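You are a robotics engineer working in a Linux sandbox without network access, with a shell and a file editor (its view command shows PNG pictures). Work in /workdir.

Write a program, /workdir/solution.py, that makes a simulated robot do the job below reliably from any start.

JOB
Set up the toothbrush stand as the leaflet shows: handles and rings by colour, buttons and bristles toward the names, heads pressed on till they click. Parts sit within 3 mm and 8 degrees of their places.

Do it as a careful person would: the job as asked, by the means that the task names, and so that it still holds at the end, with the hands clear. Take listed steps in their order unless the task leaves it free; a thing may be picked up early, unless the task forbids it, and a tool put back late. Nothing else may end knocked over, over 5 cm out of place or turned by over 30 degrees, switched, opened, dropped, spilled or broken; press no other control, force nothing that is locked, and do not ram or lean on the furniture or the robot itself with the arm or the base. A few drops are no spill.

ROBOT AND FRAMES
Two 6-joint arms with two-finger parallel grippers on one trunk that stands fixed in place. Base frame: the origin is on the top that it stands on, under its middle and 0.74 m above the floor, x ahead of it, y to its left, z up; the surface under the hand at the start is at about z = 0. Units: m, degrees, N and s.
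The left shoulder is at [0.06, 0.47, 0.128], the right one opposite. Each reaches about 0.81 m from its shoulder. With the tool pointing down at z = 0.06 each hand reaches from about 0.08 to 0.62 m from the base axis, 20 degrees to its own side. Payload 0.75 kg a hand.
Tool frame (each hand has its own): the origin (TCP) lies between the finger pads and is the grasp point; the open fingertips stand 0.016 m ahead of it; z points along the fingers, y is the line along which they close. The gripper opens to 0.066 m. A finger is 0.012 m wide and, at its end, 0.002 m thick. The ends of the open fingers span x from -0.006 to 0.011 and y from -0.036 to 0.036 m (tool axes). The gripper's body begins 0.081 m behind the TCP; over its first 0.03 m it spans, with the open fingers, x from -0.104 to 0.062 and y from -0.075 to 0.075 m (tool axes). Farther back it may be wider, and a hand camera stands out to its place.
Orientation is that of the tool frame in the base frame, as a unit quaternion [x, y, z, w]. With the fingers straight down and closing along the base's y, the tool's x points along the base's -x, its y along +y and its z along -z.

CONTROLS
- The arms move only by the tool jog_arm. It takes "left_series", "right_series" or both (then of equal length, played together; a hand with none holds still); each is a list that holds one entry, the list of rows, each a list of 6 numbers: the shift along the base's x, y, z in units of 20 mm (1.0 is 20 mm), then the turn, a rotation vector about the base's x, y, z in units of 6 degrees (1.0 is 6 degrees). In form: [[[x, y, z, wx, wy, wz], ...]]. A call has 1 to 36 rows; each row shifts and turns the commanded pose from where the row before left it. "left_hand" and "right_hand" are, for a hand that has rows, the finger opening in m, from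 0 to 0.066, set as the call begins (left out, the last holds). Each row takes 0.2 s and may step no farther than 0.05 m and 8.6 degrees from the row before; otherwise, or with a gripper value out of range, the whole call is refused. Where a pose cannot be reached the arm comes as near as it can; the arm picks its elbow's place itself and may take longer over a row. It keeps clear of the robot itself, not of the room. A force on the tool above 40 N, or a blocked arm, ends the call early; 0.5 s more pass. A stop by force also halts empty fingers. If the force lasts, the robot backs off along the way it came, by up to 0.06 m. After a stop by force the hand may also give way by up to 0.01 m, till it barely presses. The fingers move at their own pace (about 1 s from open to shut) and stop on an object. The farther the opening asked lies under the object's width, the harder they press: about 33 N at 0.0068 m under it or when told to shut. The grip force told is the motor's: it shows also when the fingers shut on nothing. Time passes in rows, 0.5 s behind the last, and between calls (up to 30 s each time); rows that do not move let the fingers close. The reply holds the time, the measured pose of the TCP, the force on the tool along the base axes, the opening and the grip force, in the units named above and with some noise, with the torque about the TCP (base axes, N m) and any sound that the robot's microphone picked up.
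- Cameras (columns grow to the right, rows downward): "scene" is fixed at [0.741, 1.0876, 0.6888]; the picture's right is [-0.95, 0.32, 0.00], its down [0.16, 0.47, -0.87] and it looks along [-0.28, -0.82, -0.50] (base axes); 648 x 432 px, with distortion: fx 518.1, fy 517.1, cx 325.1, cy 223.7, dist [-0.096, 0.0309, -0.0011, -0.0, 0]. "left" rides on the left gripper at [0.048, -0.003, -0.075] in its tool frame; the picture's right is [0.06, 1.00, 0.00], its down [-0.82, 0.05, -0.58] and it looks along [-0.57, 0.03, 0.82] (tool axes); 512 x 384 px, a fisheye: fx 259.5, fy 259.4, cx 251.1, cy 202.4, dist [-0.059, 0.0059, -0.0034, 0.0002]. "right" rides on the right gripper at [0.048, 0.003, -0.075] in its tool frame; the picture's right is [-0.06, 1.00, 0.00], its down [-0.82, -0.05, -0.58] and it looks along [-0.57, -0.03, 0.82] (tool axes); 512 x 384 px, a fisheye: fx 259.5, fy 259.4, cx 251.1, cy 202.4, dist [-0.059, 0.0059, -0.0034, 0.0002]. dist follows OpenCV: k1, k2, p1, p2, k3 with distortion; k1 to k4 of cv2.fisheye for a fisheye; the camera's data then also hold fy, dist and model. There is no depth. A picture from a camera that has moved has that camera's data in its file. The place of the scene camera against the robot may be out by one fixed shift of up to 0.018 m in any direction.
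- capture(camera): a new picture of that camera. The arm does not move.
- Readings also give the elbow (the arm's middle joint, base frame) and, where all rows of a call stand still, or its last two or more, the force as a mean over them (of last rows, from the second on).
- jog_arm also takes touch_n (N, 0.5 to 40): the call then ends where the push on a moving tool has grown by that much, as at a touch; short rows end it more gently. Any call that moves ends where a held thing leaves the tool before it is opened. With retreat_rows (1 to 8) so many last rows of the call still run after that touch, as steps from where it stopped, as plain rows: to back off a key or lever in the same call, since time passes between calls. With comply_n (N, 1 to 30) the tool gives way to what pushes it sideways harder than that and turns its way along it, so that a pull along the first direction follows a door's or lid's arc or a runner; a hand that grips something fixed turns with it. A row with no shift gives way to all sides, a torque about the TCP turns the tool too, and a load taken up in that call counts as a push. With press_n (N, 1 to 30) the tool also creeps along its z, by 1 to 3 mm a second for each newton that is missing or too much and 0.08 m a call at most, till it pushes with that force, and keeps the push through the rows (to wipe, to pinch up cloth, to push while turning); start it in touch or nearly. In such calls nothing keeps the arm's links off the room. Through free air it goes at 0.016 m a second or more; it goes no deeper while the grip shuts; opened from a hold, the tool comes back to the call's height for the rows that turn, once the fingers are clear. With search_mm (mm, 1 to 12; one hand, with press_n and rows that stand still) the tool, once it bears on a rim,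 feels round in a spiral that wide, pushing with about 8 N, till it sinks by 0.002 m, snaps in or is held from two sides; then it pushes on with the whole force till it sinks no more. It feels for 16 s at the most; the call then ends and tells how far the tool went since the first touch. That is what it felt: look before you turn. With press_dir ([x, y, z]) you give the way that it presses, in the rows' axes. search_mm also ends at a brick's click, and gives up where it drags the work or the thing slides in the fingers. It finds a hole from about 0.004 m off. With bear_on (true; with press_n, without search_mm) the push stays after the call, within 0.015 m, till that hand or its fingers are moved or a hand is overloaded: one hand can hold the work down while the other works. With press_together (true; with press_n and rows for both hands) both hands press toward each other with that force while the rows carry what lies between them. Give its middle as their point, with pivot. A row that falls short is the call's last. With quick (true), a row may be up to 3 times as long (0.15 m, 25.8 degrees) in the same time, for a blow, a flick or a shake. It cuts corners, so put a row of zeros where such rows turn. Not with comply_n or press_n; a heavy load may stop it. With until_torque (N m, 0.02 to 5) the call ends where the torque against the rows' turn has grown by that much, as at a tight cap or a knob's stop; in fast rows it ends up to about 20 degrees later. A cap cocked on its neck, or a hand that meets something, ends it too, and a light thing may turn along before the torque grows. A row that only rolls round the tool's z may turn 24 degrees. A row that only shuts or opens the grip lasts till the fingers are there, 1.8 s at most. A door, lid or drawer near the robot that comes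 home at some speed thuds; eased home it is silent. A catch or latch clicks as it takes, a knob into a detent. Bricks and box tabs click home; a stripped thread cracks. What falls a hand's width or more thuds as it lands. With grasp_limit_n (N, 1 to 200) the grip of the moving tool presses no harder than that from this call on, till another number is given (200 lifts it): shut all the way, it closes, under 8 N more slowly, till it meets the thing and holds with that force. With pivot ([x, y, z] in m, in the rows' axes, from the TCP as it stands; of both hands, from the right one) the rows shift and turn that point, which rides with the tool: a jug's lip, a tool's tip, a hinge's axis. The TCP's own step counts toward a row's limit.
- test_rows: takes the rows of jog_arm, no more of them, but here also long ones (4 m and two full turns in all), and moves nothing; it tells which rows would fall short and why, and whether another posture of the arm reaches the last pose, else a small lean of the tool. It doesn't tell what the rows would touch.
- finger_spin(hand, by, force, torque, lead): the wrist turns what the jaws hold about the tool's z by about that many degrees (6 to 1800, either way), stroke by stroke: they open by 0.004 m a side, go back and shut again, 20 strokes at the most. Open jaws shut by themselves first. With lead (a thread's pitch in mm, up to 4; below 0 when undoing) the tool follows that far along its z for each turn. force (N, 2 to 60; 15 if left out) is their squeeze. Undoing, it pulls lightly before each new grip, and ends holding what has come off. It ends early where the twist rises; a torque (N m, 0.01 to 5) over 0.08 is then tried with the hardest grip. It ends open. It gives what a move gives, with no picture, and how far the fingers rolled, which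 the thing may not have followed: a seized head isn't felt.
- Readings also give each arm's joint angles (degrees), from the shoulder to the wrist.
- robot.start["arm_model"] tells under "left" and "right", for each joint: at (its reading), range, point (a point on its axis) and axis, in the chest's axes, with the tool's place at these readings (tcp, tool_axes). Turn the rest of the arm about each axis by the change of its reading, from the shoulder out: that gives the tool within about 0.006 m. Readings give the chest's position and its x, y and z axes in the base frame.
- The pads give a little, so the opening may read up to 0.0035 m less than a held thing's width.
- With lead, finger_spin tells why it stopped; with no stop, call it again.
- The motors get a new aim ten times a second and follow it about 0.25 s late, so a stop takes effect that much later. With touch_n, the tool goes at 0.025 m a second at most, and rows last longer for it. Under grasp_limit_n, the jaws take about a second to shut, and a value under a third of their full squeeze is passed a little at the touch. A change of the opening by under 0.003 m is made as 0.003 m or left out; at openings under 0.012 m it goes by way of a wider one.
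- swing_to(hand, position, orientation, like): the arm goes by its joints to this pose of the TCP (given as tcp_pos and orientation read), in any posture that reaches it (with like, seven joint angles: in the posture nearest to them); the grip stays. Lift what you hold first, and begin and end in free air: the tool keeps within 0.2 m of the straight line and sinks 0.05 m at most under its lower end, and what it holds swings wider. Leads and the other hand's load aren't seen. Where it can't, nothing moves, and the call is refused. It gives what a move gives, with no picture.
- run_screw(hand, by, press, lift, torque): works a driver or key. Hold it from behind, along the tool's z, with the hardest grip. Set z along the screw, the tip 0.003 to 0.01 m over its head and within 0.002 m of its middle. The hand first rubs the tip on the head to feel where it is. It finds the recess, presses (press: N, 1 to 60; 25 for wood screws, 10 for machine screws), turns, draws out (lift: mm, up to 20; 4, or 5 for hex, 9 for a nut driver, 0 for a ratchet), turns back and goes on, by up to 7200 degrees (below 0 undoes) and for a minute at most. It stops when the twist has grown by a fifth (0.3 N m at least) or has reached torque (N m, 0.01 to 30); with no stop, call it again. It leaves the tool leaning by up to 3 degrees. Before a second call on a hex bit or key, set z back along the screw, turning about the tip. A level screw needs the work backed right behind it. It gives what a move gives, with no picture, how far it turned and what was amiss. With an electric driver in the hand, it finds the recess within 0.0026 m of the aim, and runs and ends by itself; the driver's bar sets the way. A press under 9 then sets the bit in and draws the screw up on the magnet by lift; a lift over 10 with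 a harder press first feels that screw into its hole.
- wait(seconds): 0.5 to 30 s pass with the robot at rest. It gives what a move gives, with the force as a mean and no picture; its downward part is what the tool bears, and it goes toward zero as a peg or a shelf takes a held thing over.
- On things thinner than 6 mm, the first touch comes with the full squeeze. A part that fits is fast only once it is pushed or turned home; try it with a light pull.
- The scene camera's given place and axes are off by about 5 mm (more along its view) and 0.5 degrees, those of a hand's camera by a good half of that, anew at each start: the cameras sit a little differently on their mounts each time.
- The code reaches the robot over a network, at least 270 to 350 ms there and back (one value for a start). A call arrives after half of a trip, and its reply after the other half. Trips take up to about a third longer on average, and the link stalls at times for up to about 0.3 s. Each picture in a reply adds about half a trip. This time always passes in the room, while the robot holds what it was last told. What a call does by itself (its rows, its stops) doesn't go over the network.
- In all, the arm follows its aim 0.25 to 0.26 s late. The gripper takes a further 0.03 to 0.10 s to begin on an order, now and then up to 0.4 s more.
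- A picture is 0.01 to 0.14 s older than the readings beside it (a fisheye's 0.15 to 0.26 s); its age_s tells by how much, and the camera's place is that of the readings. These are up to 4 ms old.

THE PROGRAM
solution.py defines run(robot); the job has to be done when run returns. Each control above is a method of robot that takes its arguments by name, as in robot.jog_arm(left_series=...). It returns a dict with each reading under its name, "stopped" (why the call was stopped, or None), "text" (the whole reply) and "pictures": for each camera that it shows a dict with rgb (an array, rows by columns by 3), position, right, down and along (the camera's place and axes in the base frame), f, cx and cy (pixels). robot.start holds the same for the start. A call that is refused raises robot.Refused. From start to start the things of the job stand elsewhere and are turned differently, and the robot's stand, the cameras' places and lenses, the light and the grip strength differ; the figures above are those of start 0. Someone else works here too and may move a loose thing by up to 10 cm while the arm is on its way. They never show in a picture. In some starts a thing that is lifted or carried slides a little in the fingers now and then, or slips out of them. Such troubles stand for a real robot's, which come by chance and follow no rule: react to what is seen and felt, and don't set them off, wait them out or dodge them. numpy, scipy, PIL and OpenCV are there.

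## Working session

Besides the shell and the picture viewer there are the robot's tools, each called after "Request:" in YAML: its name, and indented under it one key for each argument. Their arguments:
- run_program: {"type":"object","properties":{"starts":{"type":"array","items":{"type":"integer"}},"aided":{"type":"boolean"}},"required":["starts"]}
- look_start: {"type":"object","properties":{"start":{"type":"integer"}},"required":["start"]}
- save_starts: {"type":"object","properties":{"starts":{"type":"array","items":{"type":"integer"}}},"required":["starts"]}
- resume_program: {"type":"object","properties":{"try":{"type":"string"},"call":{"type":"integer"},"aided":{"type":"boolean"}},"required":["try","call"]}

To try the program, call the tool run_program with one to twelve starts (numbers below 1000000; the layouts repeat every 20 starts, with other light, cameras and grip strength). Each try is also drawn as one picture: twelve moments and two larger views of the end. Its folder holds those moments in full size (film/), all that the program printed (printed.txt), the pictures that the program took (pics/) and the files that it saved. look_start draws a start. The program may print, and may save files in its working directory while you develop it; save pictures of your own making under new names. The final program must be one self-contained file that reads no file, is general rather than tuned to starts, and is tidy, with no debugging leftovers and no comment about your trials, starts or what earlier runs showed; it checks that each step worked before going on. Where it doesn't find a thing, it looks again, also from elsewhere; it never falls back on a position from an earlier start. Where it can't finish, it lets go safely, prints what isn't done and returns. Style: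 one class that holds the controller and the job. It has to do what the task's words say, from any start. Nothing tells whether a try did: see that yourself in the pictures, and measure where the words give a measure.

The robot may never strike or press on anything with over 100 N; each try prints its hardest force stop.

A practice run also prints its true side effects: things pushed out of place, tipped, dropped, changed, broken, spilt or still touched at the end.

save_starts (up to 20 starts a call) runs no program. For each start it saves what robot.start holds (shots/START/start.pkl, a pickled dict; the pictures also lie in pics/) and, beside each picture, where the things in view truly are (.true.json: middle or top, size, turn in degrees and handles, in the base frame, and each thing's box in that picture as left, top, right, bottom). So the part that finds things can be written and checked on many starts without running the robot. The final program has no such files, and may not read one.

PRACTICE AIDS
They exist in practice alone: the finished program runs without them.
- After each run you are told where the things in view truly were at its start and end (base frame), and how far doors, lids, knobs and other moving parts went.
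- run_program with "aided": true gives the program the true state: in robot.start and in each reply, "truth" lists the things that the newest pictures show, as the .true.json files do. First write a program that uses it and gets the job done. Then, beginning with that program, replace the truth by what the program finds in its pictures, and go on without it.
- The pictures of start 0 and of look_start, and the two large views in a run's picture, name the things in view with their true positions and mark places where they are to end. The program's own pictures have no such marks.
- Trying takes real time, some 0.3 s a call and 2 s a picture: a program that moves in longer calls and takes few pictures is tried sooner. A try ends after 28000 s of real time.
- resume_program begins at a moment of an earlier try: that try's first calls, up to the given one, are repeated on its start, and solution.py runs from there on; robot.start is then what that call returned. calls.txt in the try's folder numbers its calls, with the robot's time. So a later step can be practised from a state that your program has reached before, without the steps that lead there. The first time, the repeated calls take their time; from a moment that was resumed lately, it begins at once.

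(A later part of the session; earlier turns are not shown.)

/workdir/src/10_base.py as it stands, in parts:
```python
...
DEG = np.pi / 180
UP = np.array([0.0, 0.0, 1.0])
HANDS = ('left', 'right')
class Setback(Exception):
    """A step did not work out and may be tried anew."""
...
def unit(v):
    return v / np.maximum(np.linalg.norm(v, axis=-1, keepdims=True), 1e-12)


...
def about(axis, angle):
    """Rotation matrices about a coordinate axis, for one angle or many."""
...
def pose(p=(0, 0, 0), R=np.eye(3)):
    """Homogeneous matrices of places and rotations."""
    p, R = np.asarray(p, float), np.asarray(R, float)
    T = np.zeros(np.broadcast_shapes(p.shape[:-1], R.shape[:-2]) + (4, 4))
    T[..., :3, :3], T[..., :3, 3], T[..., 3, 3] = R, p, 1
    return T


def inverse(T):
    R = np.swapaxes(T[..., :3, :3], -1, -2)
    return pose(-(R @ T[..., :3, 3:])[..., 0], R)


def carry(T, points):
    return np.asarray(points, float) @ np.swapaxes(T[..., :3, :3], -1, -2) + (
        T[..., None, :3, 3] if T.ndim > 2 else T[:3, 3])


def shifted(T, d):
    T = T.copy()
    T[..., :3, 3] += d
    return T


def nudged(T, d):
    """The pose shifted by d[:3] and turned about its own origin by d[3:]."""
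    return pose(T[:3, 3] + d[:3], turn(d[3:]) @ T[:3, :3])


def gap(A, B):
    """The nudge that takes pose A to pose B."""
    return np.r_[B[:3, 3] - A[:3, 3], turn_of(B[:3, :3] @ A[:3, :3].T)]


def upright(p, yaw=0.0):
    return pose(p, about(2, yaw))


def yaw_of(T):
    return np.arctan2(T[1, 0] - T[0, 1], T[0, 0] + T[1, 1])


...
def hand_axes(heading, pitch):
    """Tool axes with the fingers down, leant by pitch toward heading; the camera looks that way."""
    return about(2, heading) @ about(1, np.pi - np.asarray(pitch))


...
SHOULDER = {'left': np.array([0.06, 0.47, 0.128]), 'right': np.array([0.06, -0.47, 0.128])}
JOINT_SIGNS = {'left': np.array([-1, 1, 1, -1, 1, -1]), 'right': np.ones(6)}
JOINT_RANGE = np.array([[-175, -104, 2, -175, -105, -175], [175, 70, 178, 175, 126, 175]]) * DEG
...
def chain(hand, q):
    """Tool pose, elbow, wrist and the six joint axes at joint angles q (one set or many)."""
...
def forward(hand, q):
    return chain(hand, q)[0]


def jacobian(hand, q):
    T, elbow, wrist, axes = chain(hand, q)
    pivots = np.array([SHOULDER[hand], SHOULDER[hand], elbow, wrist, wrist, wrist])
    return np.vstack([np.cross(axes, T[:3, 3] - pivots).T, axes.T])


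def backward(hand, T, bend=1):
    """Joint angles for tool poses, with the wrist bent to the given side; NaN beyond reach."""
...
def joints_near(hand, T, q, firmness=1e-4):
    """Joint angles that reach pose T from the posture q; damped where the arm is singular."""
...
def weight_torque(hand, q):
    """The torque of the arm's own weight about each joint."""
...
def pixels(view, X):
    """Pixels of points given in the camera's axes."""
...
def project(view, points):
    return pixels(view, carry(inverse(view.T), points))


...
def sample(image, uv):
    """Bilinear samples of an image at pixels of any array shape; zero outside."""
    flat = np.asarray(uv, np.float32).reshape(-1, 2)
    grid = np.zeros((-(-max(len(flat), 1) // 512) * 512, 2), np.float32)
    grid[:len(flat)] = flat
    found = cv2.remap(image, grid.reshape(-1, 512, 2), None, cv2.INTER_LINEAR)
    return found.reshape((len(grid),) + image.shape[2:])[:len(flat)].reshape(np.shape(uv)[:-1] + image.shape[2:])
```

View /tmp/a.png

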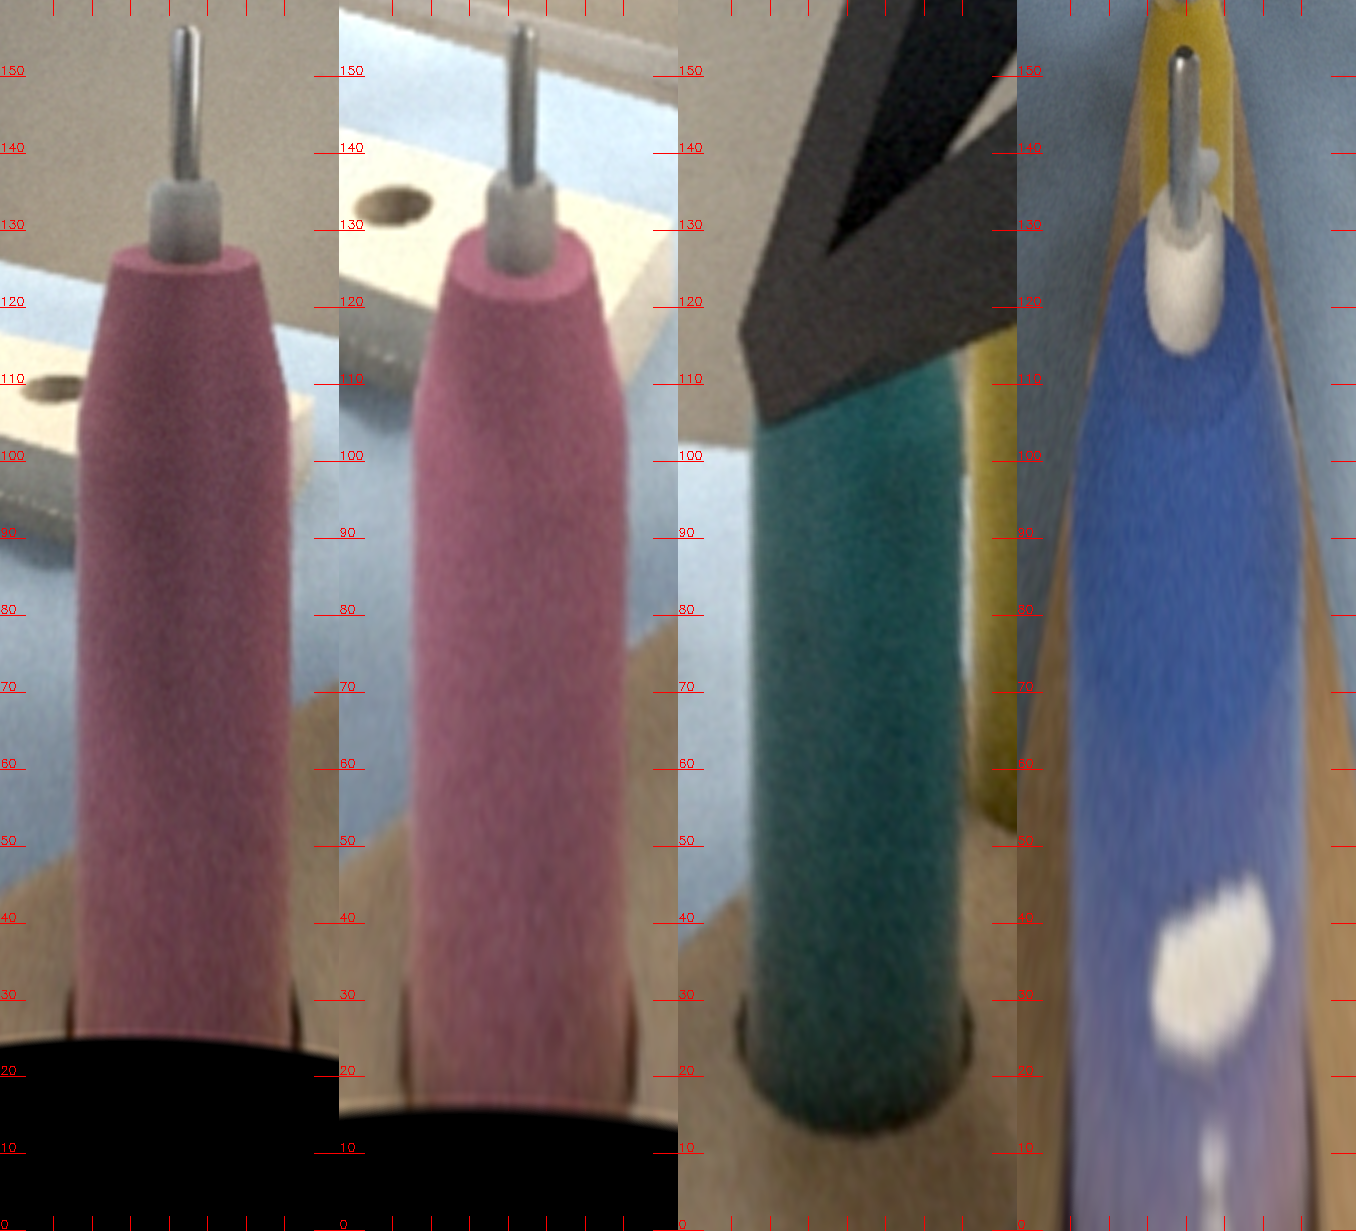

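```bash
cd /workdir; cat > src/20_shapes.py <<'E'


# ---------------------------------------------------------------- the parts
# A part's frame has its origin in the middle of its foot and z along its axis.
# Buttons, bristles and the names on the stand face its -y.

COLOURS = ('teal', 'blue', 'pink', 'yellow')
HOLE_X = np.array([-0.125, -0.070, -0.015, 0.040, 0.112])
HOLE_RADIUS = np.array([0.0144, 0.0144, 0.0144, 0.0144, 0.0244])
HOLE_FLOOR = 0.006
SLABS = {'stand': np.array([0.32, 0.08, 0.03]), 'block': np.array([0.056, 0.25, 0.024]),
         'board': np.array([0.10, 0.24, 0.012])}
SHOULDER_Z = 0.120
SHAFT_TOP = 0.150
RING_HEIGHT = 0.008
HEAD_SEAT = 0.129

# Profiles (radius, height) of the round parts, walked with the material on the left.
PROFILES = {
    'handle': np.array([[0, 0], [0.0137, 0], [0.0137, 0.100], [0.0097, SHOULDER_Z], [0.0047, SHOULDER_Z],
                        [0.0047, 0.1285], [0.0018, 0.129], [0.0018, SHAFT_TOP], [0, SHAFT_TOP]]),
    'ring': np.array([[0.0052, 0], [0.009, 0], [0.009, RING_HEIGHT], [0.0052, RING_HEIGHT], [0.0052, 0]]),
    'head': np.array([[0, 0], [0.0065, 0], [0.0035, 0.04], [0.003, 0.056], [0, 0.056]]),
    'cup': np.array([[0, 0], [0.0235, 0], [0.027, 0.075], [0.025, 0.075], [0.022, 0.004], [0, 0.004]]),
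}

# Edges of a finger that stand out in the hand camera; y counts outward from half the opening.
FINGER_EDGES = np.array([[[7.0, 0, 15.5], [-0.3, 0, 15.5]], [[-2.3, 0.2, 13.5], [-25.1, 6.6, -48.6]],
                         [[9.0, 3.6, 11.9], [16.4, 19.9, -25.5]]]) / 1000
FINGER_HULLS = [np.array(hull) / 1000 for hull in (
    [[8.3, 0, 15.5], [-1.6, 0, 15.5], [8.3, 2, 15.5], [-30, 7.5, -60], [19, 26, -39], [19, 6, -42], [-20, 35, -60]],
    [[19, 6, -42], [29, 7, -50], [29, 24, -50], [19, 30, -40], [29, 7, -60], [29, 40, -66], [-22, 8, -64],
     [-22, 8, -80], [29, 7, -80], [29, 45, -80]])]
PAD = np.array([0.0033, 0.0, 0.0155])


def stroke(a, b, step):
    """Points about a step apart along a straight edge, with its direction."""
    a, b = np.asarray(a, float), np.asarray(b, float)
    n = int(np.clip(np.linalg.norm(b - a) / step, 2, 40))
    return a + (b - a) * ((np.arange(n) + 0.5) / n)[:, None], np.tile(unit(b - a), (n, 1))


def hoop(radius, z, step):
    """Points about a step apart round a circle on the z axis, with their radial directions."""
    n = int(np.clip(2 * np.pi * radius / step, 10, 48))
    a = (np.arange(n) + 0.5) * 2 * np.pi / n
    radial = np.c_[np.cos(a), np.sin(a), 0 * a]
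    return radius * radial + z * UP, radial


def gather(pieces):
    """Joins (points, directions, outward directions, kind of edge) into one outline."""
    if not pieces:
        return np.zeros((0, 3)), np.zeros((0, 3)), np.zeros((0, 3)), np.zeros(0)
    return tuple(np.concatenate([np.broadcast_to(p[i], p[0].shape if i < 3 else len(p[0])) for p in pieces])
                 for i in range(4))


def inside_profile(profile, points):
    """Whether points lie within the round part with this profile."""
    r, z = np.hypot(points[..., 0], points[..., 1]), points[..., 2]
    inside = np.zeros(r.shape, bool)
    for (r0, z0), (r1, z1) in zip(profile[:-1], profile[1:]):
        if z0 != z1:
            inside ^= ((z0 > z) != (z1 > z)) & (r < r0 + (z - z0) * (r1 - r0) / (z1 - z0))
    return inside


def round_outline(profile, eye, step, creases=()):
    """The outline of a round part seen from eye: kind 1 for its silhouette, 0 for a crease."""
    edge = np.diff(profile, axis=0)
    normals = unit(np.c_[edge[:, 1], -edge[:, 0]])
    distance, bearing = max(np.hypot(eye[0], eye[1]), 1e-6), np.arctan2(eye[1], eye[0])
    pieces = []
    for i, (nr, nz) in enumerate(normals):
        (r0, z0), (r1, z1) = profile[i], profile[i + 1]
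        grazing = (nr * r0 - nz * (eye[2] - z0)) / (nr * distance) if nr > 0.5 else 2
        for side in (-1, 1) if abs(grazing) < 0.97 else ():
            radial = about(2, bearing + side * np.arccos(grazing))[:, 0]
            pieces.append(stroke(r0 * radial + z0 * UP, r1 * radial + z1 * UP, step) + (nr * radial + nz * UP, 1))
        if r0 == 0:
            continue
        points, radial = hoop(r0, z0, step)
        faces = [n[0] * radial + n[1] * UP for n in (normals[i - 1], normals[i])]
        seen = [(face * unit(eye - points)).sum(1) > 0 for face in faces]
        convex = edge[i - 1, 0] * edge[i, 1] - edge[i - 1, 1] * edge[i, 0] > 0
        for kind, keep in ((1, (seen[0] != seen[1]) & convex), (0, seen[0] & seen[1] & (i in creases))):
            pieces.append((points[keep], np.cross(UP, radial[keep]), (faces[0] + faces[1])[keep], kind))
    points, along, outward, kinds = gather(pieces)
    sight = points[:, None] + unit(eye - points)[:, None] * np.geomspace(0.0008, 0.12, 16)[:, None]
    clear = ~inside_profile(profile, sight + 0.0002 * unit(outward)[:, None]).any(1)
    return points[clear], along[clear], outward[clear], kinds[clear]


def slab_outline(kind, eye, step):
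    """The edges of a slab's top that show against the table, and the rims of the stand's holes."""
    size = SLABS[kind]
    corners = np.array([[-1, -1], [1, -1], [1, 1], [-1, 1]]) * size[:2] / 2
    pieces = []
    for a, b in zip(corners, np.roll(corners, -1, 0)):
        outward = np.r_[unit(a + b), 0]
        facing = outward @ (eye - np.r_[a, 0]) > 0
        z = 0 if facing and kind != 'stand' else size[2]
        pieces.append(stroke(np.r_[a, z], np.r_[b, z], step) + (outward, 0 if facing and kind == 'stand' else 1))
    for x, radius in zip(HOLE_X, HOLE_RADIUS) if kind == 'stand' else ():
        points, radial = hoop(radius, size[2], step)
        pieces.append((points + [x, 0, 0], np.cross(UP, radial), -radial, 2))
    return gather(pieces)


def finger_outline(opening):
    pieces = []
    for side in (-1, 1):
        for (a, b), step, outward in zip(FINGER_EDGES, (0.001, 0.0025, 0.002), (UP, (-1, -1, 0), (1, 1, 0))):
            ends = (np.array([a, b]) + [0, opening / 2, 0]) * [1, side, 1]
            pieces.append(stroke(ends[0], ends[1], step) + (np.array(outward) * [1, side, 1], 3))
    return gather(pieces)


def outline(kind, eye, step):
    if kind in SLABS:
        return slab_outline(kind, eye, step)
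    return round_outline(PROFILES[kind], eye, step, {'handle': (4,), 'ring': (3,), 'cup': (3,)}.get(kind, ()))


def find_edges(image, uv, normals, reach, polarity):
    """How far along each normal the best edge lies, and how strong it is."""
    t = np.arange(-reach - 1.5, reach + 1.51, 0.5)
    across = normals[:, None, None] * t[:, None, None]
    beside = normals[:, None, None, ::-1] * [-1, 1] * np.array([-1, 0, 1])[:, None]
    slope = 2 * ndimage.gaussian_filter1d(sample(image, uv[:, None, None] + across + beside).mean(2),
                                          1.3, axis=1, order=1, mode='nearest')
    strength = np.linalg.norm(slope, axis=2) * (slope.sum(2) * polarity[:, None] >= 0)
    peak = np.zeros(strength.shape, bool)
    peak[:, 2:-2] = (strength[:, 2:-2] >= strength[:, 1:-3]) & (strength[:, 2:-2] > strength[:, 3:-1])
    i = np.argmax(np.sqrt(strength) * peak * np.exp(-0.5 * (t / reach) ** 2), 1).clip(1, len(t) - 2)
    k = np.arange(len(uv))
    a, b, c = strength[k, i - 1], strength[k, i], strength[k, i + 1]
    return t[i] + np.clip(0.25 * (a - c) / np.minimum(a - 2 * b + c, -1e-6), -0.5, 0.5), b * peak[k, i]


def lever(arm):
    """How a nudge about one point shows at another, arm away."""
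    M = np.eye(6)
    M[:3, 3:] = np.cross(arm, np.eye(3))
    return M


# ---------------------------------------------------------------- bulk, for keeping clear

FINGER_BALLS = np.array([[0.4, 2, 13.5, 2], [6.2, 2, 13.5, 2], [-1, 3.5, 7, 3], [6.8, 3.5, 7, 3],
                         [-3, 6, -2, 4.5], [7, 6, -2, 4.5], [-5.5, 9.5, -14, 6.5], [7, 9.5, -14, 6.5],
                         [-9, 13.5, -28, 9], [8, 13.5, -28, 9], [-12, 18, -44, 12], [11, 18, -44, 12],
                         [-14, 22, -62, 16], [14, 22, -60, 16]]) / 1000
BODY_BALLS = np.array([[x, y, -97, 20] for x in (-10, 10) for y in (-57, -30, 0, 30, 57)] + [
    [46, 0, -88, 20], [-82, 0, -106, 29], [-46, 0, -120, 22], [0, 0, -135, 36], [0, 0, -168, 35],
    [0, 0, -200, 36]]) / 1000
PART_BALLS = {'handle': [[0, 0, z, 14] for z in range(14, 115, 16)] + [[0, 0, 128, 6], [0, 0, 138, 3], [0, 0, 147, 3]],
              'ring': [[4.5 * np.cos(a), 4.5 * np.sin(a), 4, 5] for a in np.arange(6) * np.pi / 3],
              'head': [[0, 0, 6, 6.5], [0, 0, 17, 6], [0, 0, 28, 5], [0, 0, 38, 4], [0, 0, 47, 4],
                       [0, -3, 61, 9], [0, -3, 72, 9]],
              'cup': [[x, y, z, 14] for z in (14, 38, 62) for x, y in ((13, 0), (-13, 0), (0, 13), (0, -13),
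                                                                      (9, 9), (-9, 9), (9, -9), (-9, -9))]}
PART_BALLS = {kind: np.array(balls) / 1000 for kind, balls in PART_BALLS.items()}
LEAFLET = np.array([[-0.21, -0.0965, 0], [0.21, -0.0965, 0], [0.21, 0.045, 0.265], [-0.21, 0.045, 0.265]])
POST_BALLS = np.array([[0, 0, 0.02, 0.047], [0, 0, 0.06, 0.042]] + [
    [-0.13 * t, 0, 0.07 + 0.53 * t, 0.026] for t in np.linspace(0.05, 1, 20)] + [[-0.1, 0, 0.8, 0.15]])


def tool_balls(opening):
    finger = FINGER_BALLS + [0, opening / 2, 0, 0]
    return np.vstack([finger, finger * [1, -1, 1, 1], BODY_BALLS])


def arm_balls(hand, q):
    """Centres of the balls (35 mm in radius) along the upper arm and the forearm."""
    _, elbow, wrist, _ = chain(hand, q)
    t = np.linspace(0, 1, 7)[:, None]
    upper = SHOULDER[hand] + (elbow - SHOULDER[hand])[..., None, :] * t[2:]
    return np.concatenate([upper, elbow[..., None, :] + (wrist - elbow)[..., None, :] * t[1:-1]], -2)


def box_distance(points, T, half):
    d = np.abs(carry(inverse(T), points)) - half
    return np.linalg.norm(np.maximum(d, 0), axis=-1) + np.minimum(d.max(-1), 0)


def ball_distance(points, balls):
    flat = points.reshape(-1, 3)
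    square = (flat * flat).sum(1)[:, None] - 2 * flat @ balls[:, :3].T + (balls[:, :3] ** 2).sum(1)
    return (np.sqrt(np.maximum(square, 0)) - balls[:, 3]).min(1).reshape(points.shape[:-1])
E
cat > src/30_filter.py <<'E'


# ---------------------------------------------------------------- the controller and the job

OFFSETS, FLEX, MOUNT, WANDER = slice(0, 6), slice(6, 9), slice(9, 15), slice(15, 21)
FLEXING = [1, 2, 4]
WANDER_SPREAD = np.array([0.0004] * 3 + [0.15 * DEG] * 3)
ARM_SPREAD = np.r_[np.array([1.5, 0.8, 0.8, 3, 2.5, 1.5]) * DEG, np.array([0.05, 0.2, 0.4]) * DEG,
                   [0.004] * 3, [0.35 * DEG] * 3, WANDER_SPREAD]
SAG = np.array([0, 0.13, 0.16, 0.6, 0.5, 0]) * DEG
FRICTION = np.array([0.29, 0.1, 0.45, 0.08, 0.1, 0.36]) * DEG
FRICTION_PER_LOAD = np.array([0, 0.075, 0, 0.2, 0, 0]) * DEG
OPEN = 0.066


class ToothbrushJob:
    """Holds the robot, what is known of the table, and the steps of the job.

    One Kalman filter holds the poses of all things together with what is wrong in the readings of
    the arms and in the places of the cameras. Every picture is fitted with the known outlines and
    fed to it, so the arms grow more exact as the work goes on.
    """

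    def __init__(self, robot):
        self.robot = robot
        self.reading = robot.start
        self.covariance = np.zeros((0, 0))
        self.things = []
        self.arms = {hand: self.new_arm(hand) for hand in HANDS}
        self.scene = Record(error=np.zeros(6), slot=self.new_slot([0.009] * 3 + [0.6 * DEG] * 3))

    # ------------------------------------------------------------ the filter

    def new_slot(self, spread):
        n = len(self.covariance)
        self.covariance = np.pad(self.covariance, (0, len(spread)))
        self.covariance[n:, n:] = np.diag(np.square(spread))
        return slice(n, n + len(spread))

    def new_arm(self, hand):
        read = self.read_pose(hand)
        return Record(error=np.zeros(21), slot=self.new_slot(ARM_SPREAD), q=self.read_joints(hand),
                      mount=inverse(read) @ self.given_pose(self.robot.start['pictures'][hand]),
                      aim=shifted(read, 0.004 * UP), trim=np.zeros(6), slack=np.zeros(6), stiction=np.ones(6),
                      opening=self.reading[hand + '_gripper_width'], pictured=None, load=None)

    def new_thing(self, kind, T, spread, colour=None):
        thing = Record(kind=kind, colour=colour, T=T, hand=None, done=False, slot=self.new_slot(spread),
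                       name=f'{colour} {kind}' if colour else kind)
        self.things.append(thing)
        return thing

    def reset(self, thing, T, spread, hand=None):
        """Gives a thing a new pose; that of a held thing is kept in the tool's frame."""
        thing.T, thing.hand = T, hand
        self.covariance[thing.slot, :] = self.covariance[:, thing.slot] = 0
        self.loosen(thing, spread)

    def loosen(self, thing, spread):
        self.covariance[thing.slot, thing.slot] += np.diag(np.square(spread))

    def correct(self, H, miss):
        """Takes in measurements that are scaled to a spread of one."""
        PH = self.covariance @ H.T
        gain = np.linalg.solve(H @ PH + np.eye(len(miss)), PH.T).T
        step = gain @ miss
        self.covariance = self.covariance - gain @ PH.T
        self.covariance = (self.covariance + self.covariance.T) / 2
        for owner in (*self.arms.values(), self.scene):
            owner.error = owner.error + step[owner.slot]
        for thing in self.things:
            thing.T = nudged(thing.T, step[thing.slot])

    def joint_error(self, hand, q):
        error = self.arms[hand].error
        total = error[OFFSETS].copy()
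        total[FLEXING] += error[FLEX] * self.flex_load(hand, q)
        return total

    @staticmethod
    def flex_load(hand, q):
        return weight_torque(hand, q)[FLEXING] - [8.0, 4.3, 0.0]

    def true_joints(self, hand):
        q = self.arms[hand].q
        return q + self.joint_error(hand, q)

    def tool(self, hand, q=None):
        """Where the tool truly is."""
        arm = self.arms[hand]
        q = arm.q if q is None else q
        return nudged(forward(hand, q + self.joint_error(hand, q)), arm.error[WANDER])

    def tool_slope(self, hand):
        """How the tool's true pose changes with the filter's state."""
        arm = self.arms[hand]
        J = jacobian(hand, self.true_joints(hand))
        slope = np.zeros((6, len(self.covariance)))
        slope[:, arm.slot] = np.hstack([J, J[:, FLEXING] * self.flex_load(hand, arm.q), np.zeros((6, 6)), np.eye(6)])
        return slope

    def where(self, thing):
        return self.tool(thing.hand) @ thing.T if thing.hand else thing.T

    def thing_slope(self, thing):
        slope = np.zeros((6, len(self.covariance)))
        if thing.hand:
            tool = self.tool(thing.hand)
            slope = lever(tool[:3, :3] @ thing.T[:3, 3]) @ self.tool_slope(thing.hand)
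        if thing.slot:
            slope[:, thing.slot] = np.kron(np.eye(2), tool[:3, :3]) if thing.hand else np.eye(6)
        return slope

    def aim_view(self, view):
        """Sets the view's pose from the filter and returns how it changes with the state."""
        if view.name == 'scene':
            view.T = nudged(view.given, self.scene.error)
            slope = np.zeros((6, len(self.covariance)))
            slope[:, self.scene.slot] = np.eye(6)
            return slope
        arm, tool = self.arms[view.name], self.tool(view.name)
        view.T = tool @ nudged(arm.mount, arm.error[MOUNT])
        slope = lever(view.T[:3, 3] - tool[:3, 3]) @ self.tool_slope(view.name)
        slope[:, arm.slot][:, MOUNT] = np.kron(np.eye(2), tool[:3, :3])
        return slope

    def seeming_slope(self, view, thing):
        """How the pose in which a view shows a thing changes with the state."""
        camera = self.aim_view(view)
        return self.thing_slope(thing) - lever(self.where(thing)[:3, 3] - view.T[:3, 3]) @ camera

    # ------------------------------------------------------------ readings and pictures

    def read_pose(self, hand):
        return pose(self.reading[hand + '_tcp_pos'], Rotation.from_quat(self.reading[hand + '_orientation']).as_matrix())

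    def read_joints(self, hand):
        q = np.array(self.reading[hand + '_joint angles'])[[0, 1, 3, 4, 5, 6]] * JOINT_SIGNS[hand] * DEG
        weight = np.array([1e4] * 3 + [1e3] * 3)
        A = np.vstack([jacobian(hand, q) * weight[:, None], 2e3 * np.eye(6)])
        miss = np.r_[gap(forward(hand, q), self.read_pose(hand)) * weight, np.zeros(6)]
        return q + np.linalg.lstsq(A, miss, rcond=None)[0]

    def take_reading(self, reply):
        self.reading = reply
        for hand, arm in self.arms.items():
            arm.q, arm.opening = self.read_joints(hand), reply[hand + '_gripper_width']

    @staticmethod
    def given_pose(picture):
        axes = np.array([picture['right'], picture['down'], picture['along']], float).T
        return pose(picture['position'], Rotation.from_matrix(axes).as_matrix())

    def capture(self, camera):
        return self.new_view(camera, self.robot.capture(camera=camera)['pictures'][camera])

    def new_view(self, camera, picture):
        view = Record(name=camera, image=np.asarray(picture['rgb'], np.float32), given=self.given_pose(picture),
                      focal=np.array([picture['f'], picture.get('fy', picture['f'])]),
                      centre=np.array([picture['cx'], picture['cy']]), fisheye=picture.get('model') == 'fisheye',
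                      dist=np.array(picture.get('dist', np.zeros(5)), float))
        if camera in self.arms:
            arm = self.arms[camera]
            arm.q = joints_near(camera, view.given @ inverse(arm.mount), arm.q, 0.01)
            kept = 0 if arm.pictured is None else np.exp(-np.linalg.norm(arm.q - arm.pictured) / 0.4 - 0.02)
            wander = np.arange(len(self.covariance))[arm.slot][WANDER]
            arm.error[WANDER] *= kept
            self.covariance[wander, :] *= kept
            self.covariance[:, wander] *= kept
            self.covariance[wander, wander] += (1 - kept ** 2) * WANDER_SPREAD ** 2
            arm.pictured = arm.q
        self.aim_view(view)
        view.blocked = self.robot_mask(view)
        return view

    def robot_mask(self, view):
        """Pixels that show the robot or nothing."""
        mask = np.zeros(view.image.shape[:2], np.uint8)
        mask[:2] = mask[-2:] = mask[:, :2] = mask[:, -2:] = 1
        balls = [POST_BALLS] + [self.robot_balls(hand) for hand in HANDS if hand != view.name]
        self.draw_balls(mask, view, np.vstack(balls))
        if view.name in self.arms:
            tool = self.tool(view.name)
            for hull in FINGER_HULLS:
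                for side in (-1, 1):
                    corners = carry(tool, (hull + [0, self.arms[view.name].opening / 2, 0]) * [1, side, 1])
                    self.draw_hull(mask, view, corners)
            rim = cv2.blur(view.image.max(2), (5, 5)) < 12
            count, labels = cv2.connectedComponents(rim.astype(np.uint8))
            mask |= rim & np.isin(labels, labels[[0, 0, -1, -1], [0, -1, 0, -1]])
        return cv2.dilate(mask, np.ones((5, 5), np.uint8))

    @staticmethod
    def draw_hull(mask, view, corners):
        t = np.linspace(0, 1, 4)[:, None, None, None]
        uv = project(view, (corners[:, None] * t + corners * (1 - t)).reshape(-1, 3))
        cv2.fillConvexPoly(mask, cv2.convexHull(np.round(uv * 8).astype(np.int32)), 1, shift=3)

    @staticmethod
    def draw_balls(mask, view, balls):
        local = carry(inverse(view.T), balls[:, :3])
        distance = np.linalg.norm(local, axis=1)
        ahead = local[:, 2] > (0.15 if view.fisheye else 0.6) * distance
        for uv, radius in zip(pixels(view, local[ahead]), balls[ahead, 3] / distance[ahead] * view.focal[0]):
            cv2.circle(mask, (int(uv[0] * 8), int(uv[1] * 8)), int(min(radius, 400) * 8.6), 1, -1, shift=3)

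    def robot_balls(self, hand):
        balls = tool_balls(self.arms[hand].opening)
        links = arm_balls(hand, self.true_joints(hand))
        base = np.array([[0, 0, -0.09, 0.075], [0, 0, -0.04, 0.062], [0, 0, 0, 0.055], [-0.13, 0, -0.1, 0.065]])
        return np.vstack([np.c_[carry(self.tool(hand), balls[:, :3]), balls[:, 3]],
                          np.c_[links, np.full(len(links), 0.035)], base + np.r_[SHOULDER[hand], 0]])

    def balls_of(self, thing):
        balls = PART_BALLS[thing.kind]
        return np.c_[carry(self.where(thing), balls[:, :3]), balls[:, 3]]

    def hidden_mask(self, view, thing):
        """Pixels where something may stand in front of this thing."""
        mask, eye = view.blocked.copy(), view.T[:3, 3]
        far = np.linalg.norm((self.where(thing)[:3, 3] - eye)[:2])
        for other in self.things:
            if other is not thing and other.kind in PART_BALLS:
                if thing.kind in SLABS or np.linalg.norm((self.where(other)[:3, 3] - eye)[:2]) < far - 0.015:
                    self.draw_balls(mask, view, self.balls_of(other))
        return mask

    # ------------------------------------------------------------ fitting outlines

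    def fit(self, view, thing, T, prior, start=None):
        """Fits a thing's outline to the edges in a view, from near pose T whose covariance is prior."""
        blocked = self.hidden_mask(view, thing) if thing.slot else np.zeros_like(view.blocked)
        firm = np.zeros((7, 7))
        firm[:6, :6], firm[6, 6] = np.linalg.inv(prior + 1e-10 * np.eye(6)), 0.2 ** -2
        x = np.r_[np.zeros(6) if start is None else start, 0]
        for reach in (7, 5, 4, 3, 2, 2):
            now = nudged(T, x[:6])
            eye = carry(inverse(now), view.T[:3, 3])
            if thing.slot:
                step = 2.5 * np.linalg.norm(eye) / view.focal[0]
                points, along, outward, kinds = outline(thing.kind, eye, step)
            else:
                points, along, outward, kinds = finger_outline(self.arms[thing.hand].opening)
            points, along, outward = carry(now, points), along @ now[:3, :3].T, outward @ now[:3, :3].T
            uv = project(view, points)
            slope = (project(view, points[:, None] + 1e-5 * np.eye(3)) - uv[:, None]) / 1e-5
            normals = unit(np.einsum('ni,nij->nj', along, slope)[:, ::-1] * [1, -1])
            pull = np.einsum('nij,nj->ni', slope, normals)
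            sign = np.where((pull * outward).sum(1) < 0, -1, 1)[:, None]
            shown = (sample(1 - blocked.astype(np.float32), uv) > 0.9) & self.exposed(thing, points, view.T[:3, 3])
            if shown.sum() < 12:
                return None
            uv, normals, pull, kinds = uv[shown], (normals * sign)[shown], (pull * sign)[shown], kinds[shown]
            J = np.c_[pull, np.cross(points[shown] - now[:3, 3], pull), kinds > 0]
            miss, strength = find_edges(view.image, uv, normals, reach, (kinds == 3) * 1.0 - (kinds == 2))
            miss = miss - x[6] * J[:, 6]
            trust = np.clip(strength / 8 - 0.25, 0, 1) / 0.4 ** 2
            step = np.zeros(7)
            for _ in range(4):
                weight = trust / (1 + ((miss - J @ step) / (0.25 * reach)) ** 2) ** 2
                step = np.linalg.solve(J.T @ (J * weight[:, None]) + firm, J.T @ (weight * miss) - firm @ x)
            x = x + step
        miss = miss - J @ step
        info = J.T @ (J * weight[:, None])
        pulled = J.T @ (weight * (miss + J @ x))
        grow = info[:6, 6] / (info[6, 6] + firm[6, 6])
        good = (np.abs(miss) < 0.8) & (strength > 3)
        return Record(nudge=x[:6], info=info[:6, :6] - np.outer(grow, info[6, :6]), pull=pulled[:6] - grow * pulled[6],
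                      support=good.mean(), count=good.sum(), uv=uv + normals * miss[:, None], good=good)

    def exposed(self, thing, points, eye):
        """Which of these points of a thing are not sunk in a slab or hidden behind its edge."""
        free = np.ones(len(points), bool)
        for slab in self.things if thing.kind in PROFILES else ():
            if slab.kind in SLABS:
                top = SLABS[slab.kind][2]
                low = points[:, 2] < top - 0.0015
                through = points + (eye - points) * ((top - points[:, 2]) / np.maximum(eye[2] - points[:, 2], 1e-3))[:, None]
                for place in (points, through):
                    free &= ~(low & (np.abs(carry(inverse(slab.T), place)[:, :2]) < SLABS[slab.kind][:2] / 2).all(1))
        return free

    def absorb(self, view, thing, fit, limit=None):
        """Feeds a fit to the filter, unless it is more at odds with it than limit."""
        slope = self.seeming_slope(view, thing)
        size = 0.02 * np.linalg.norm(fit.nudge[:3]) + 0.003 * np.linalg.norm(fit.nudge[3:])
        distance = np.linalg.norm(self.where(thing)[:3, 3] - view.T[:3, 3])
        floor = np.square([0.0001 + 0.0004 * distance + size] * 3 + [0.06 * DEG + 5 * size] * 3)
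        soften = np.linalg.inv(np.eye(6) + fit.info * floor)
        scale = np.array([1e-3] * 3 + [1e-2] * 3)
        values, vectors = np.linalg.eigh(soften @ fit.info * np.outer(scale, scale))
        root, vectors = np.sqrt(values[values > 1e-4]), vectors[:, values > 1e-4]
        H, miss = (vectors * root).T / scale @ slope, vectors.T @ (soften @ fit.pull * scale) / root
        fit.odds = miss @ np.linalg.solve(H @ self.covariance @ H.T + np.eye(len(miss)), miss)
        if limit and fit.odds > limit:
            return False
        self.correct(H, miss)
        self.aim_view(view)
        return True

    def fit_fingers(self, view):
        """Finds how the camera sits on its hand from the edges of the fingers."""
        fingers = Record(kind='fingers', hand=view.name, T=np.eye(4), slot=None)
        slope = self.seeming_slope(view, fingers)
        prior, tool = slope @ self.covariance @ slope.T, self.tool(view.name)
        unsure = np.trace(prior[:3, :3]) > 0.002 ** 2
        starts = [np.r_[tool[:3, :3] @ [x, y, z], 0, 0, 0] for x in (-0.004, 0, 0.004) for y in (-0.004, 0, 0.004)
                  for z in (-0.005, 0, 0.005)] if unsure else [None]
        fits = [fit for fit in (self.fit(view, fingers, tool, prior, start) for start in starts) if fit]
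        best = max(fits, key=lambda fit: fit.count, default=None)
        found = bool(best) and best.support > 0.7 and self.absorb(view, fingers, best, 60)
        view.blocked = self.robot_mask(view)
        return found
E
cat > src/50_motion.py <<'E'

    # ------------------------------------------------------------ keeping clear

    def clearance(self, hand, q, opening, load=None, skip=(), apart=False):
        """The least distance from the arm in postures q to anything else.

        load is (kind, pose in the tool's frame) of what it carries. With apart, the fingertips'
        distance from the table and the slabs is left to the caller's choice of grasp.
        """
        q = np.atleast_2d(q)
        balls = tool_balls(opening)
        tips = np.flatnonzero(balls[:, 2] > -0.02) if apart else []
        if load:
            balls = np.vstack([balls, np.c_[carry(load[1], PART_BALLS[load[0]][:, :3]), PART_BALLS[load[0]][:, 3]]])
        links = arm_balls(hand, q)
        points = np.concatenate([carry(forward(hand, q), balls[:, :3]), links], 1)
        radii = np.r_[balls[:, 3], np.full(links.shape[1], 0.035)]
        ground = points[..., 2].copy()
        others = [POST_BALLS, self.robot_balls(HANDS[hand == 'left']) + [0, 0, 0, 0.01]]
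        room = np.full(ground.shape, 1.0)
        for thing in self.things:
            if any(thing is skipped for skipped in skip) or thing.hand == hand:
                continue
            if thing.kind in SLABS:
                ground = np.minimum(ground, box_distance(points, thing.T, SLABS[thing.kind] * [0.5, 0.5, 1]))
            elif thing.kind == 'leaflet':
                board = pose(LEAFLET.mean(0), about(0, np.arctan2(0.265, 0.1415)))
                room = np.minimum(room, box_distance(points, thing.T @ board, [0.215, 0.155, 0.008]))
                room = np.minimum(room, box_distance(points, thing.T, [0.21, 0.097, 0.004]))
            else:
                others.append(self.balls_of(thing))
        ground[:, tips] += 0.006
        room = np.minimum(np.minimum(room, ground), ball_distance(points, np.vstack(others)))
        own = np.vstack([self.robot_balls(hand)[-4:]])
        tool = points[:, :len(balls)]
        upper = np.linalg.norm(tool[:, :, None] - links[:, None, :5], axis=-1).min(-1) - 0.035
        plate = np.hypot(np.maximum(np.linalg.norm(tool[..., :2] - SHOULDER[hand][:2], axis=-1) - 0.105, 0),
                         np.maximum(tool[..., 2] - 0.012, 0))
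        room[:, :len(balls)] = np.min([room[:, :len(balls)], ball_distance(tool, own), upper, plate], 0)
        return np.nan_to_num((room - radii).min(1), nan=-1)

    @staticmethod
    def ease(q):
        """How far postures are from the joints' ends, the stretched arm and the straight wrist."""
        low = np.maximum(JOINT_RANGE[0] + 6 * DEG, np.array([-180, -180, 24, -180, 14, -180]) * DEG)
        high = JOINT_RANGE[1] - np.array([6, 5, 8, 6, 6, 6]) * DEG
        return np.nan_to_num(np.minimum(q - low, high - q).min(-1), nan=-1)

    def load_of(self, hand):
        thing = self.arms[hand].load
        return (thing.kind, thing.T) if thing else None

    def route(self, hand, goal):
        """Postures that lead from here to the posture goal through free air."""
        start, opening, load = self.true_joints(hand), self.arms[hand].opening, self.load_of(hand)
        ends = self.clearance(hand, [start, goal], opening, load)
        weights = np.array([0.5, 0.5, 0.35, 0.12, 0.15, 0.06])

        def through(corners):
            legs = [np.linspace(a, b, int(np.linalg.norm((b - a) * weights) / 0.012) + 2)[1:]
                    for a, b in zip([start] + corners, corners + [goal])]
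            return np.vstack(legs)

        def shortfall(path):
            gone = np.cumsum(np.linalg.norm(np.diff(np.vstack([start, path]), axis=0) * weights, axis=1))
            wanted = np.minimum(np.minimum(ends[0] - 0.003 + 0.15 * gone, ends[1] - 0.003 + 0.15 * (gone[-1] - gone)), 0.03)
            return (wanted - self.clearance(hand, path, opening, load)).max()

        def raised(q, lift):
            for inward in (0, 0.4, 0.8, 1.2):
                T = forward(hand, q)
                back = unit((SHOULDER[hand] - T[:3, 3]) * [1, 1, 0])
                above = backward(hand, shifted(T, lift * (UP + inward * back)))
                if self.ease(above) > -4 * DEG:
                    return [above]
            return []

        options = [raised(start, a) * (a > 0) + raised(goal, b) * (b > 0) for a, b in (
            (0, 0), (0.05, 0), (0, 0.05), (0.05, 0.05), (0.12, 0.05), (0.05, 0.12), (0.12, 0.12), (0.2, 0.1),
            (0.1, 0.2), (0.2, 0.2), (0.28, 0.28))]
        random = np.random.default_rng(0)
        for _ in range(150):
            middle = start + (goal - start) * random.uniform(0, 1, 6)
            middle[1:3] = random.uniform([-50, 45], [15, 100]) * DEG
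            middle[4] = random.uniform(30, 100) * DEG
            options.append(raised(start, random.uniform(0.02, 0.15)) + [middle] + raised(goal, random.uniform(0.02, 0.15)))
        best = (0.012, None)
        for corners in options:
            path = through(corners)
            lacking = shortfall(path)
            if lacking <= 0:
                return path
            if lacking < best[0] and self.clearance(hand, path, opening, load).min() > min(0.006, ends.min() - 0.003):
                best = (lacking, path)
        if best[1] is None:
            raise Setback('no free way for the ' + hand + ' arm')
        return best[1]

    # ------------------------------------------------------------ moving

    def lead(self, hand, q):
        """How far the command must lie from posture q against its weight, and against friction."""
        torque = weight_torque(hand, q)
        return -SAG * torque, self.arms[hand].stiction * (FRICTION + FRICTION_PER_LOAD * np.abs(torque))

    def send(self, hand, aims, pace=0.04, rest=2, **options):
        """Plays commanded poses as rows, no row longer than pace."""
        arm, rows = self.arms[hand], []
        for aim in aims:
            d = gap(arm.aim, aim)
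            n = int(max(np.linalg.norm(d[:3]) / pace, np.linalg.norm(d[3:]) / (8 * DEG))) + 1
            rows += [(d / n / np.array([0.02] * 3 + [6 * DEG] * 3)).tolist()] * n
            arm.aim = aim
        rows += [[0.0] * 6] * rest
        for i in range(0, len(rows), 36):
            self.take_reading(self.robot.jog_arm(**{hand + '_series': [rows[i:i + 36]]}, **options))
            if self.reading['stopped']:
                arm.aim, arm.slack = self.read_pose(hand), np.zeros(6)
                return False
        return True

    def follow(self, hand, path, pace=0.04, touching=False, push=np.zeros(6), **options):
        """Leads the joints along true postures, making up for their sag and their friction.

        push is a further offset of the command. Unless the tool is touching something, what the
        joints then fall short by is learnt for the next move.
        """
        arm = self.arms[hand]
        before, old_slack = arm.q, arm.slack
        last, slack, aims = arm.q, arm.slack, []
        for true in path:
            q = true - self.joint_error(hand, true)
            sag, friction = self.lead(hand, q)
            moving = np.abs(q - last) > 0.015 * DEG
            slack = np.where(moving, np.sign(q - last), slack)
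            command = q + sag + friction * slack + arm.trim + push
            aims.append(forward(hand, command))
            last = np.where(moving, q, last)
        if not self.send(hand, aims, pace, **options):
            raise Setback(f'the {hand} arm was stopped: {self.reading["stopped"]}')
        arm.slack = slack
        if not touching:
            short = q - arm.q
            if np.abs(short).max() > 8 * DEG:
                arm.aim, arm.trim = shifted(self.read_pose(hand), 0.004 * UP), np.zeros(6)
                raise Setback(f'the {hand} arm did not arrive')
            reversed_ = (slack * old_slack < 0) & (np.abs(q - before).max() < 6 * DEG)
            lesson = np.clip(short * slack / (2 * friction), -0.25, 0.25)
            arm.stiction = np.clip(arm.stiction * (1 + 0.4 * lesson * reversed_), 0.4, 1.8)
            arm.trim = arm.trim + short + (friction - self.lead(hand, q)[1]) * slack

    def posture_for(self, hand, T):
        """The true posture near the present one that puts the tool at T."""
        return joints_near(hand, nudged(T, -self.arms[hand].error[WANDER]), self.true_joints(hand))

    def line(self, hand, T, step=0.004, **options):
        """Moves the tool straight to T."""
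        here = self.tool(hand)
        d = gap(here, T)
        n = int(max(np.linalg.norm(d[:3]) / step, np.linalg.norm(d[3:]) / (2 * DEG))) + 1
        parts = np.r_[0.1 / n, np.arange(1, n + 1) / n] if n > 1 else [1.0]
        self.follow(hand, [self.posture_for(hand, nudged(here, d * part)) for part in parts], **options)

    def settle(self, hand, T, point=PAD, tolerance=0.0004, tries=5):
        """Brings the tool to T, till the given point of it is level with its place within tolerance."""
        for _ in range(tries):
            miss = carry(T, point) - carry(self.tool(hand), point)
            if np.linalg.norm(miss * [1, 1, 0.5]) < tolerance and np.linalg.norm(gap(self.tool(hand), T)[3:]) < 0.8 * DEG:
                return True
            self.line(hand, T)
        return False

    def travel(self, hand, T):
        goal = backward(hand, T)
        if self.ease(goal) < -5 * DEG:
            raise Setback(f'out of the {hand} arm\'s reach')
        self.go_to_posture(hand, goal)

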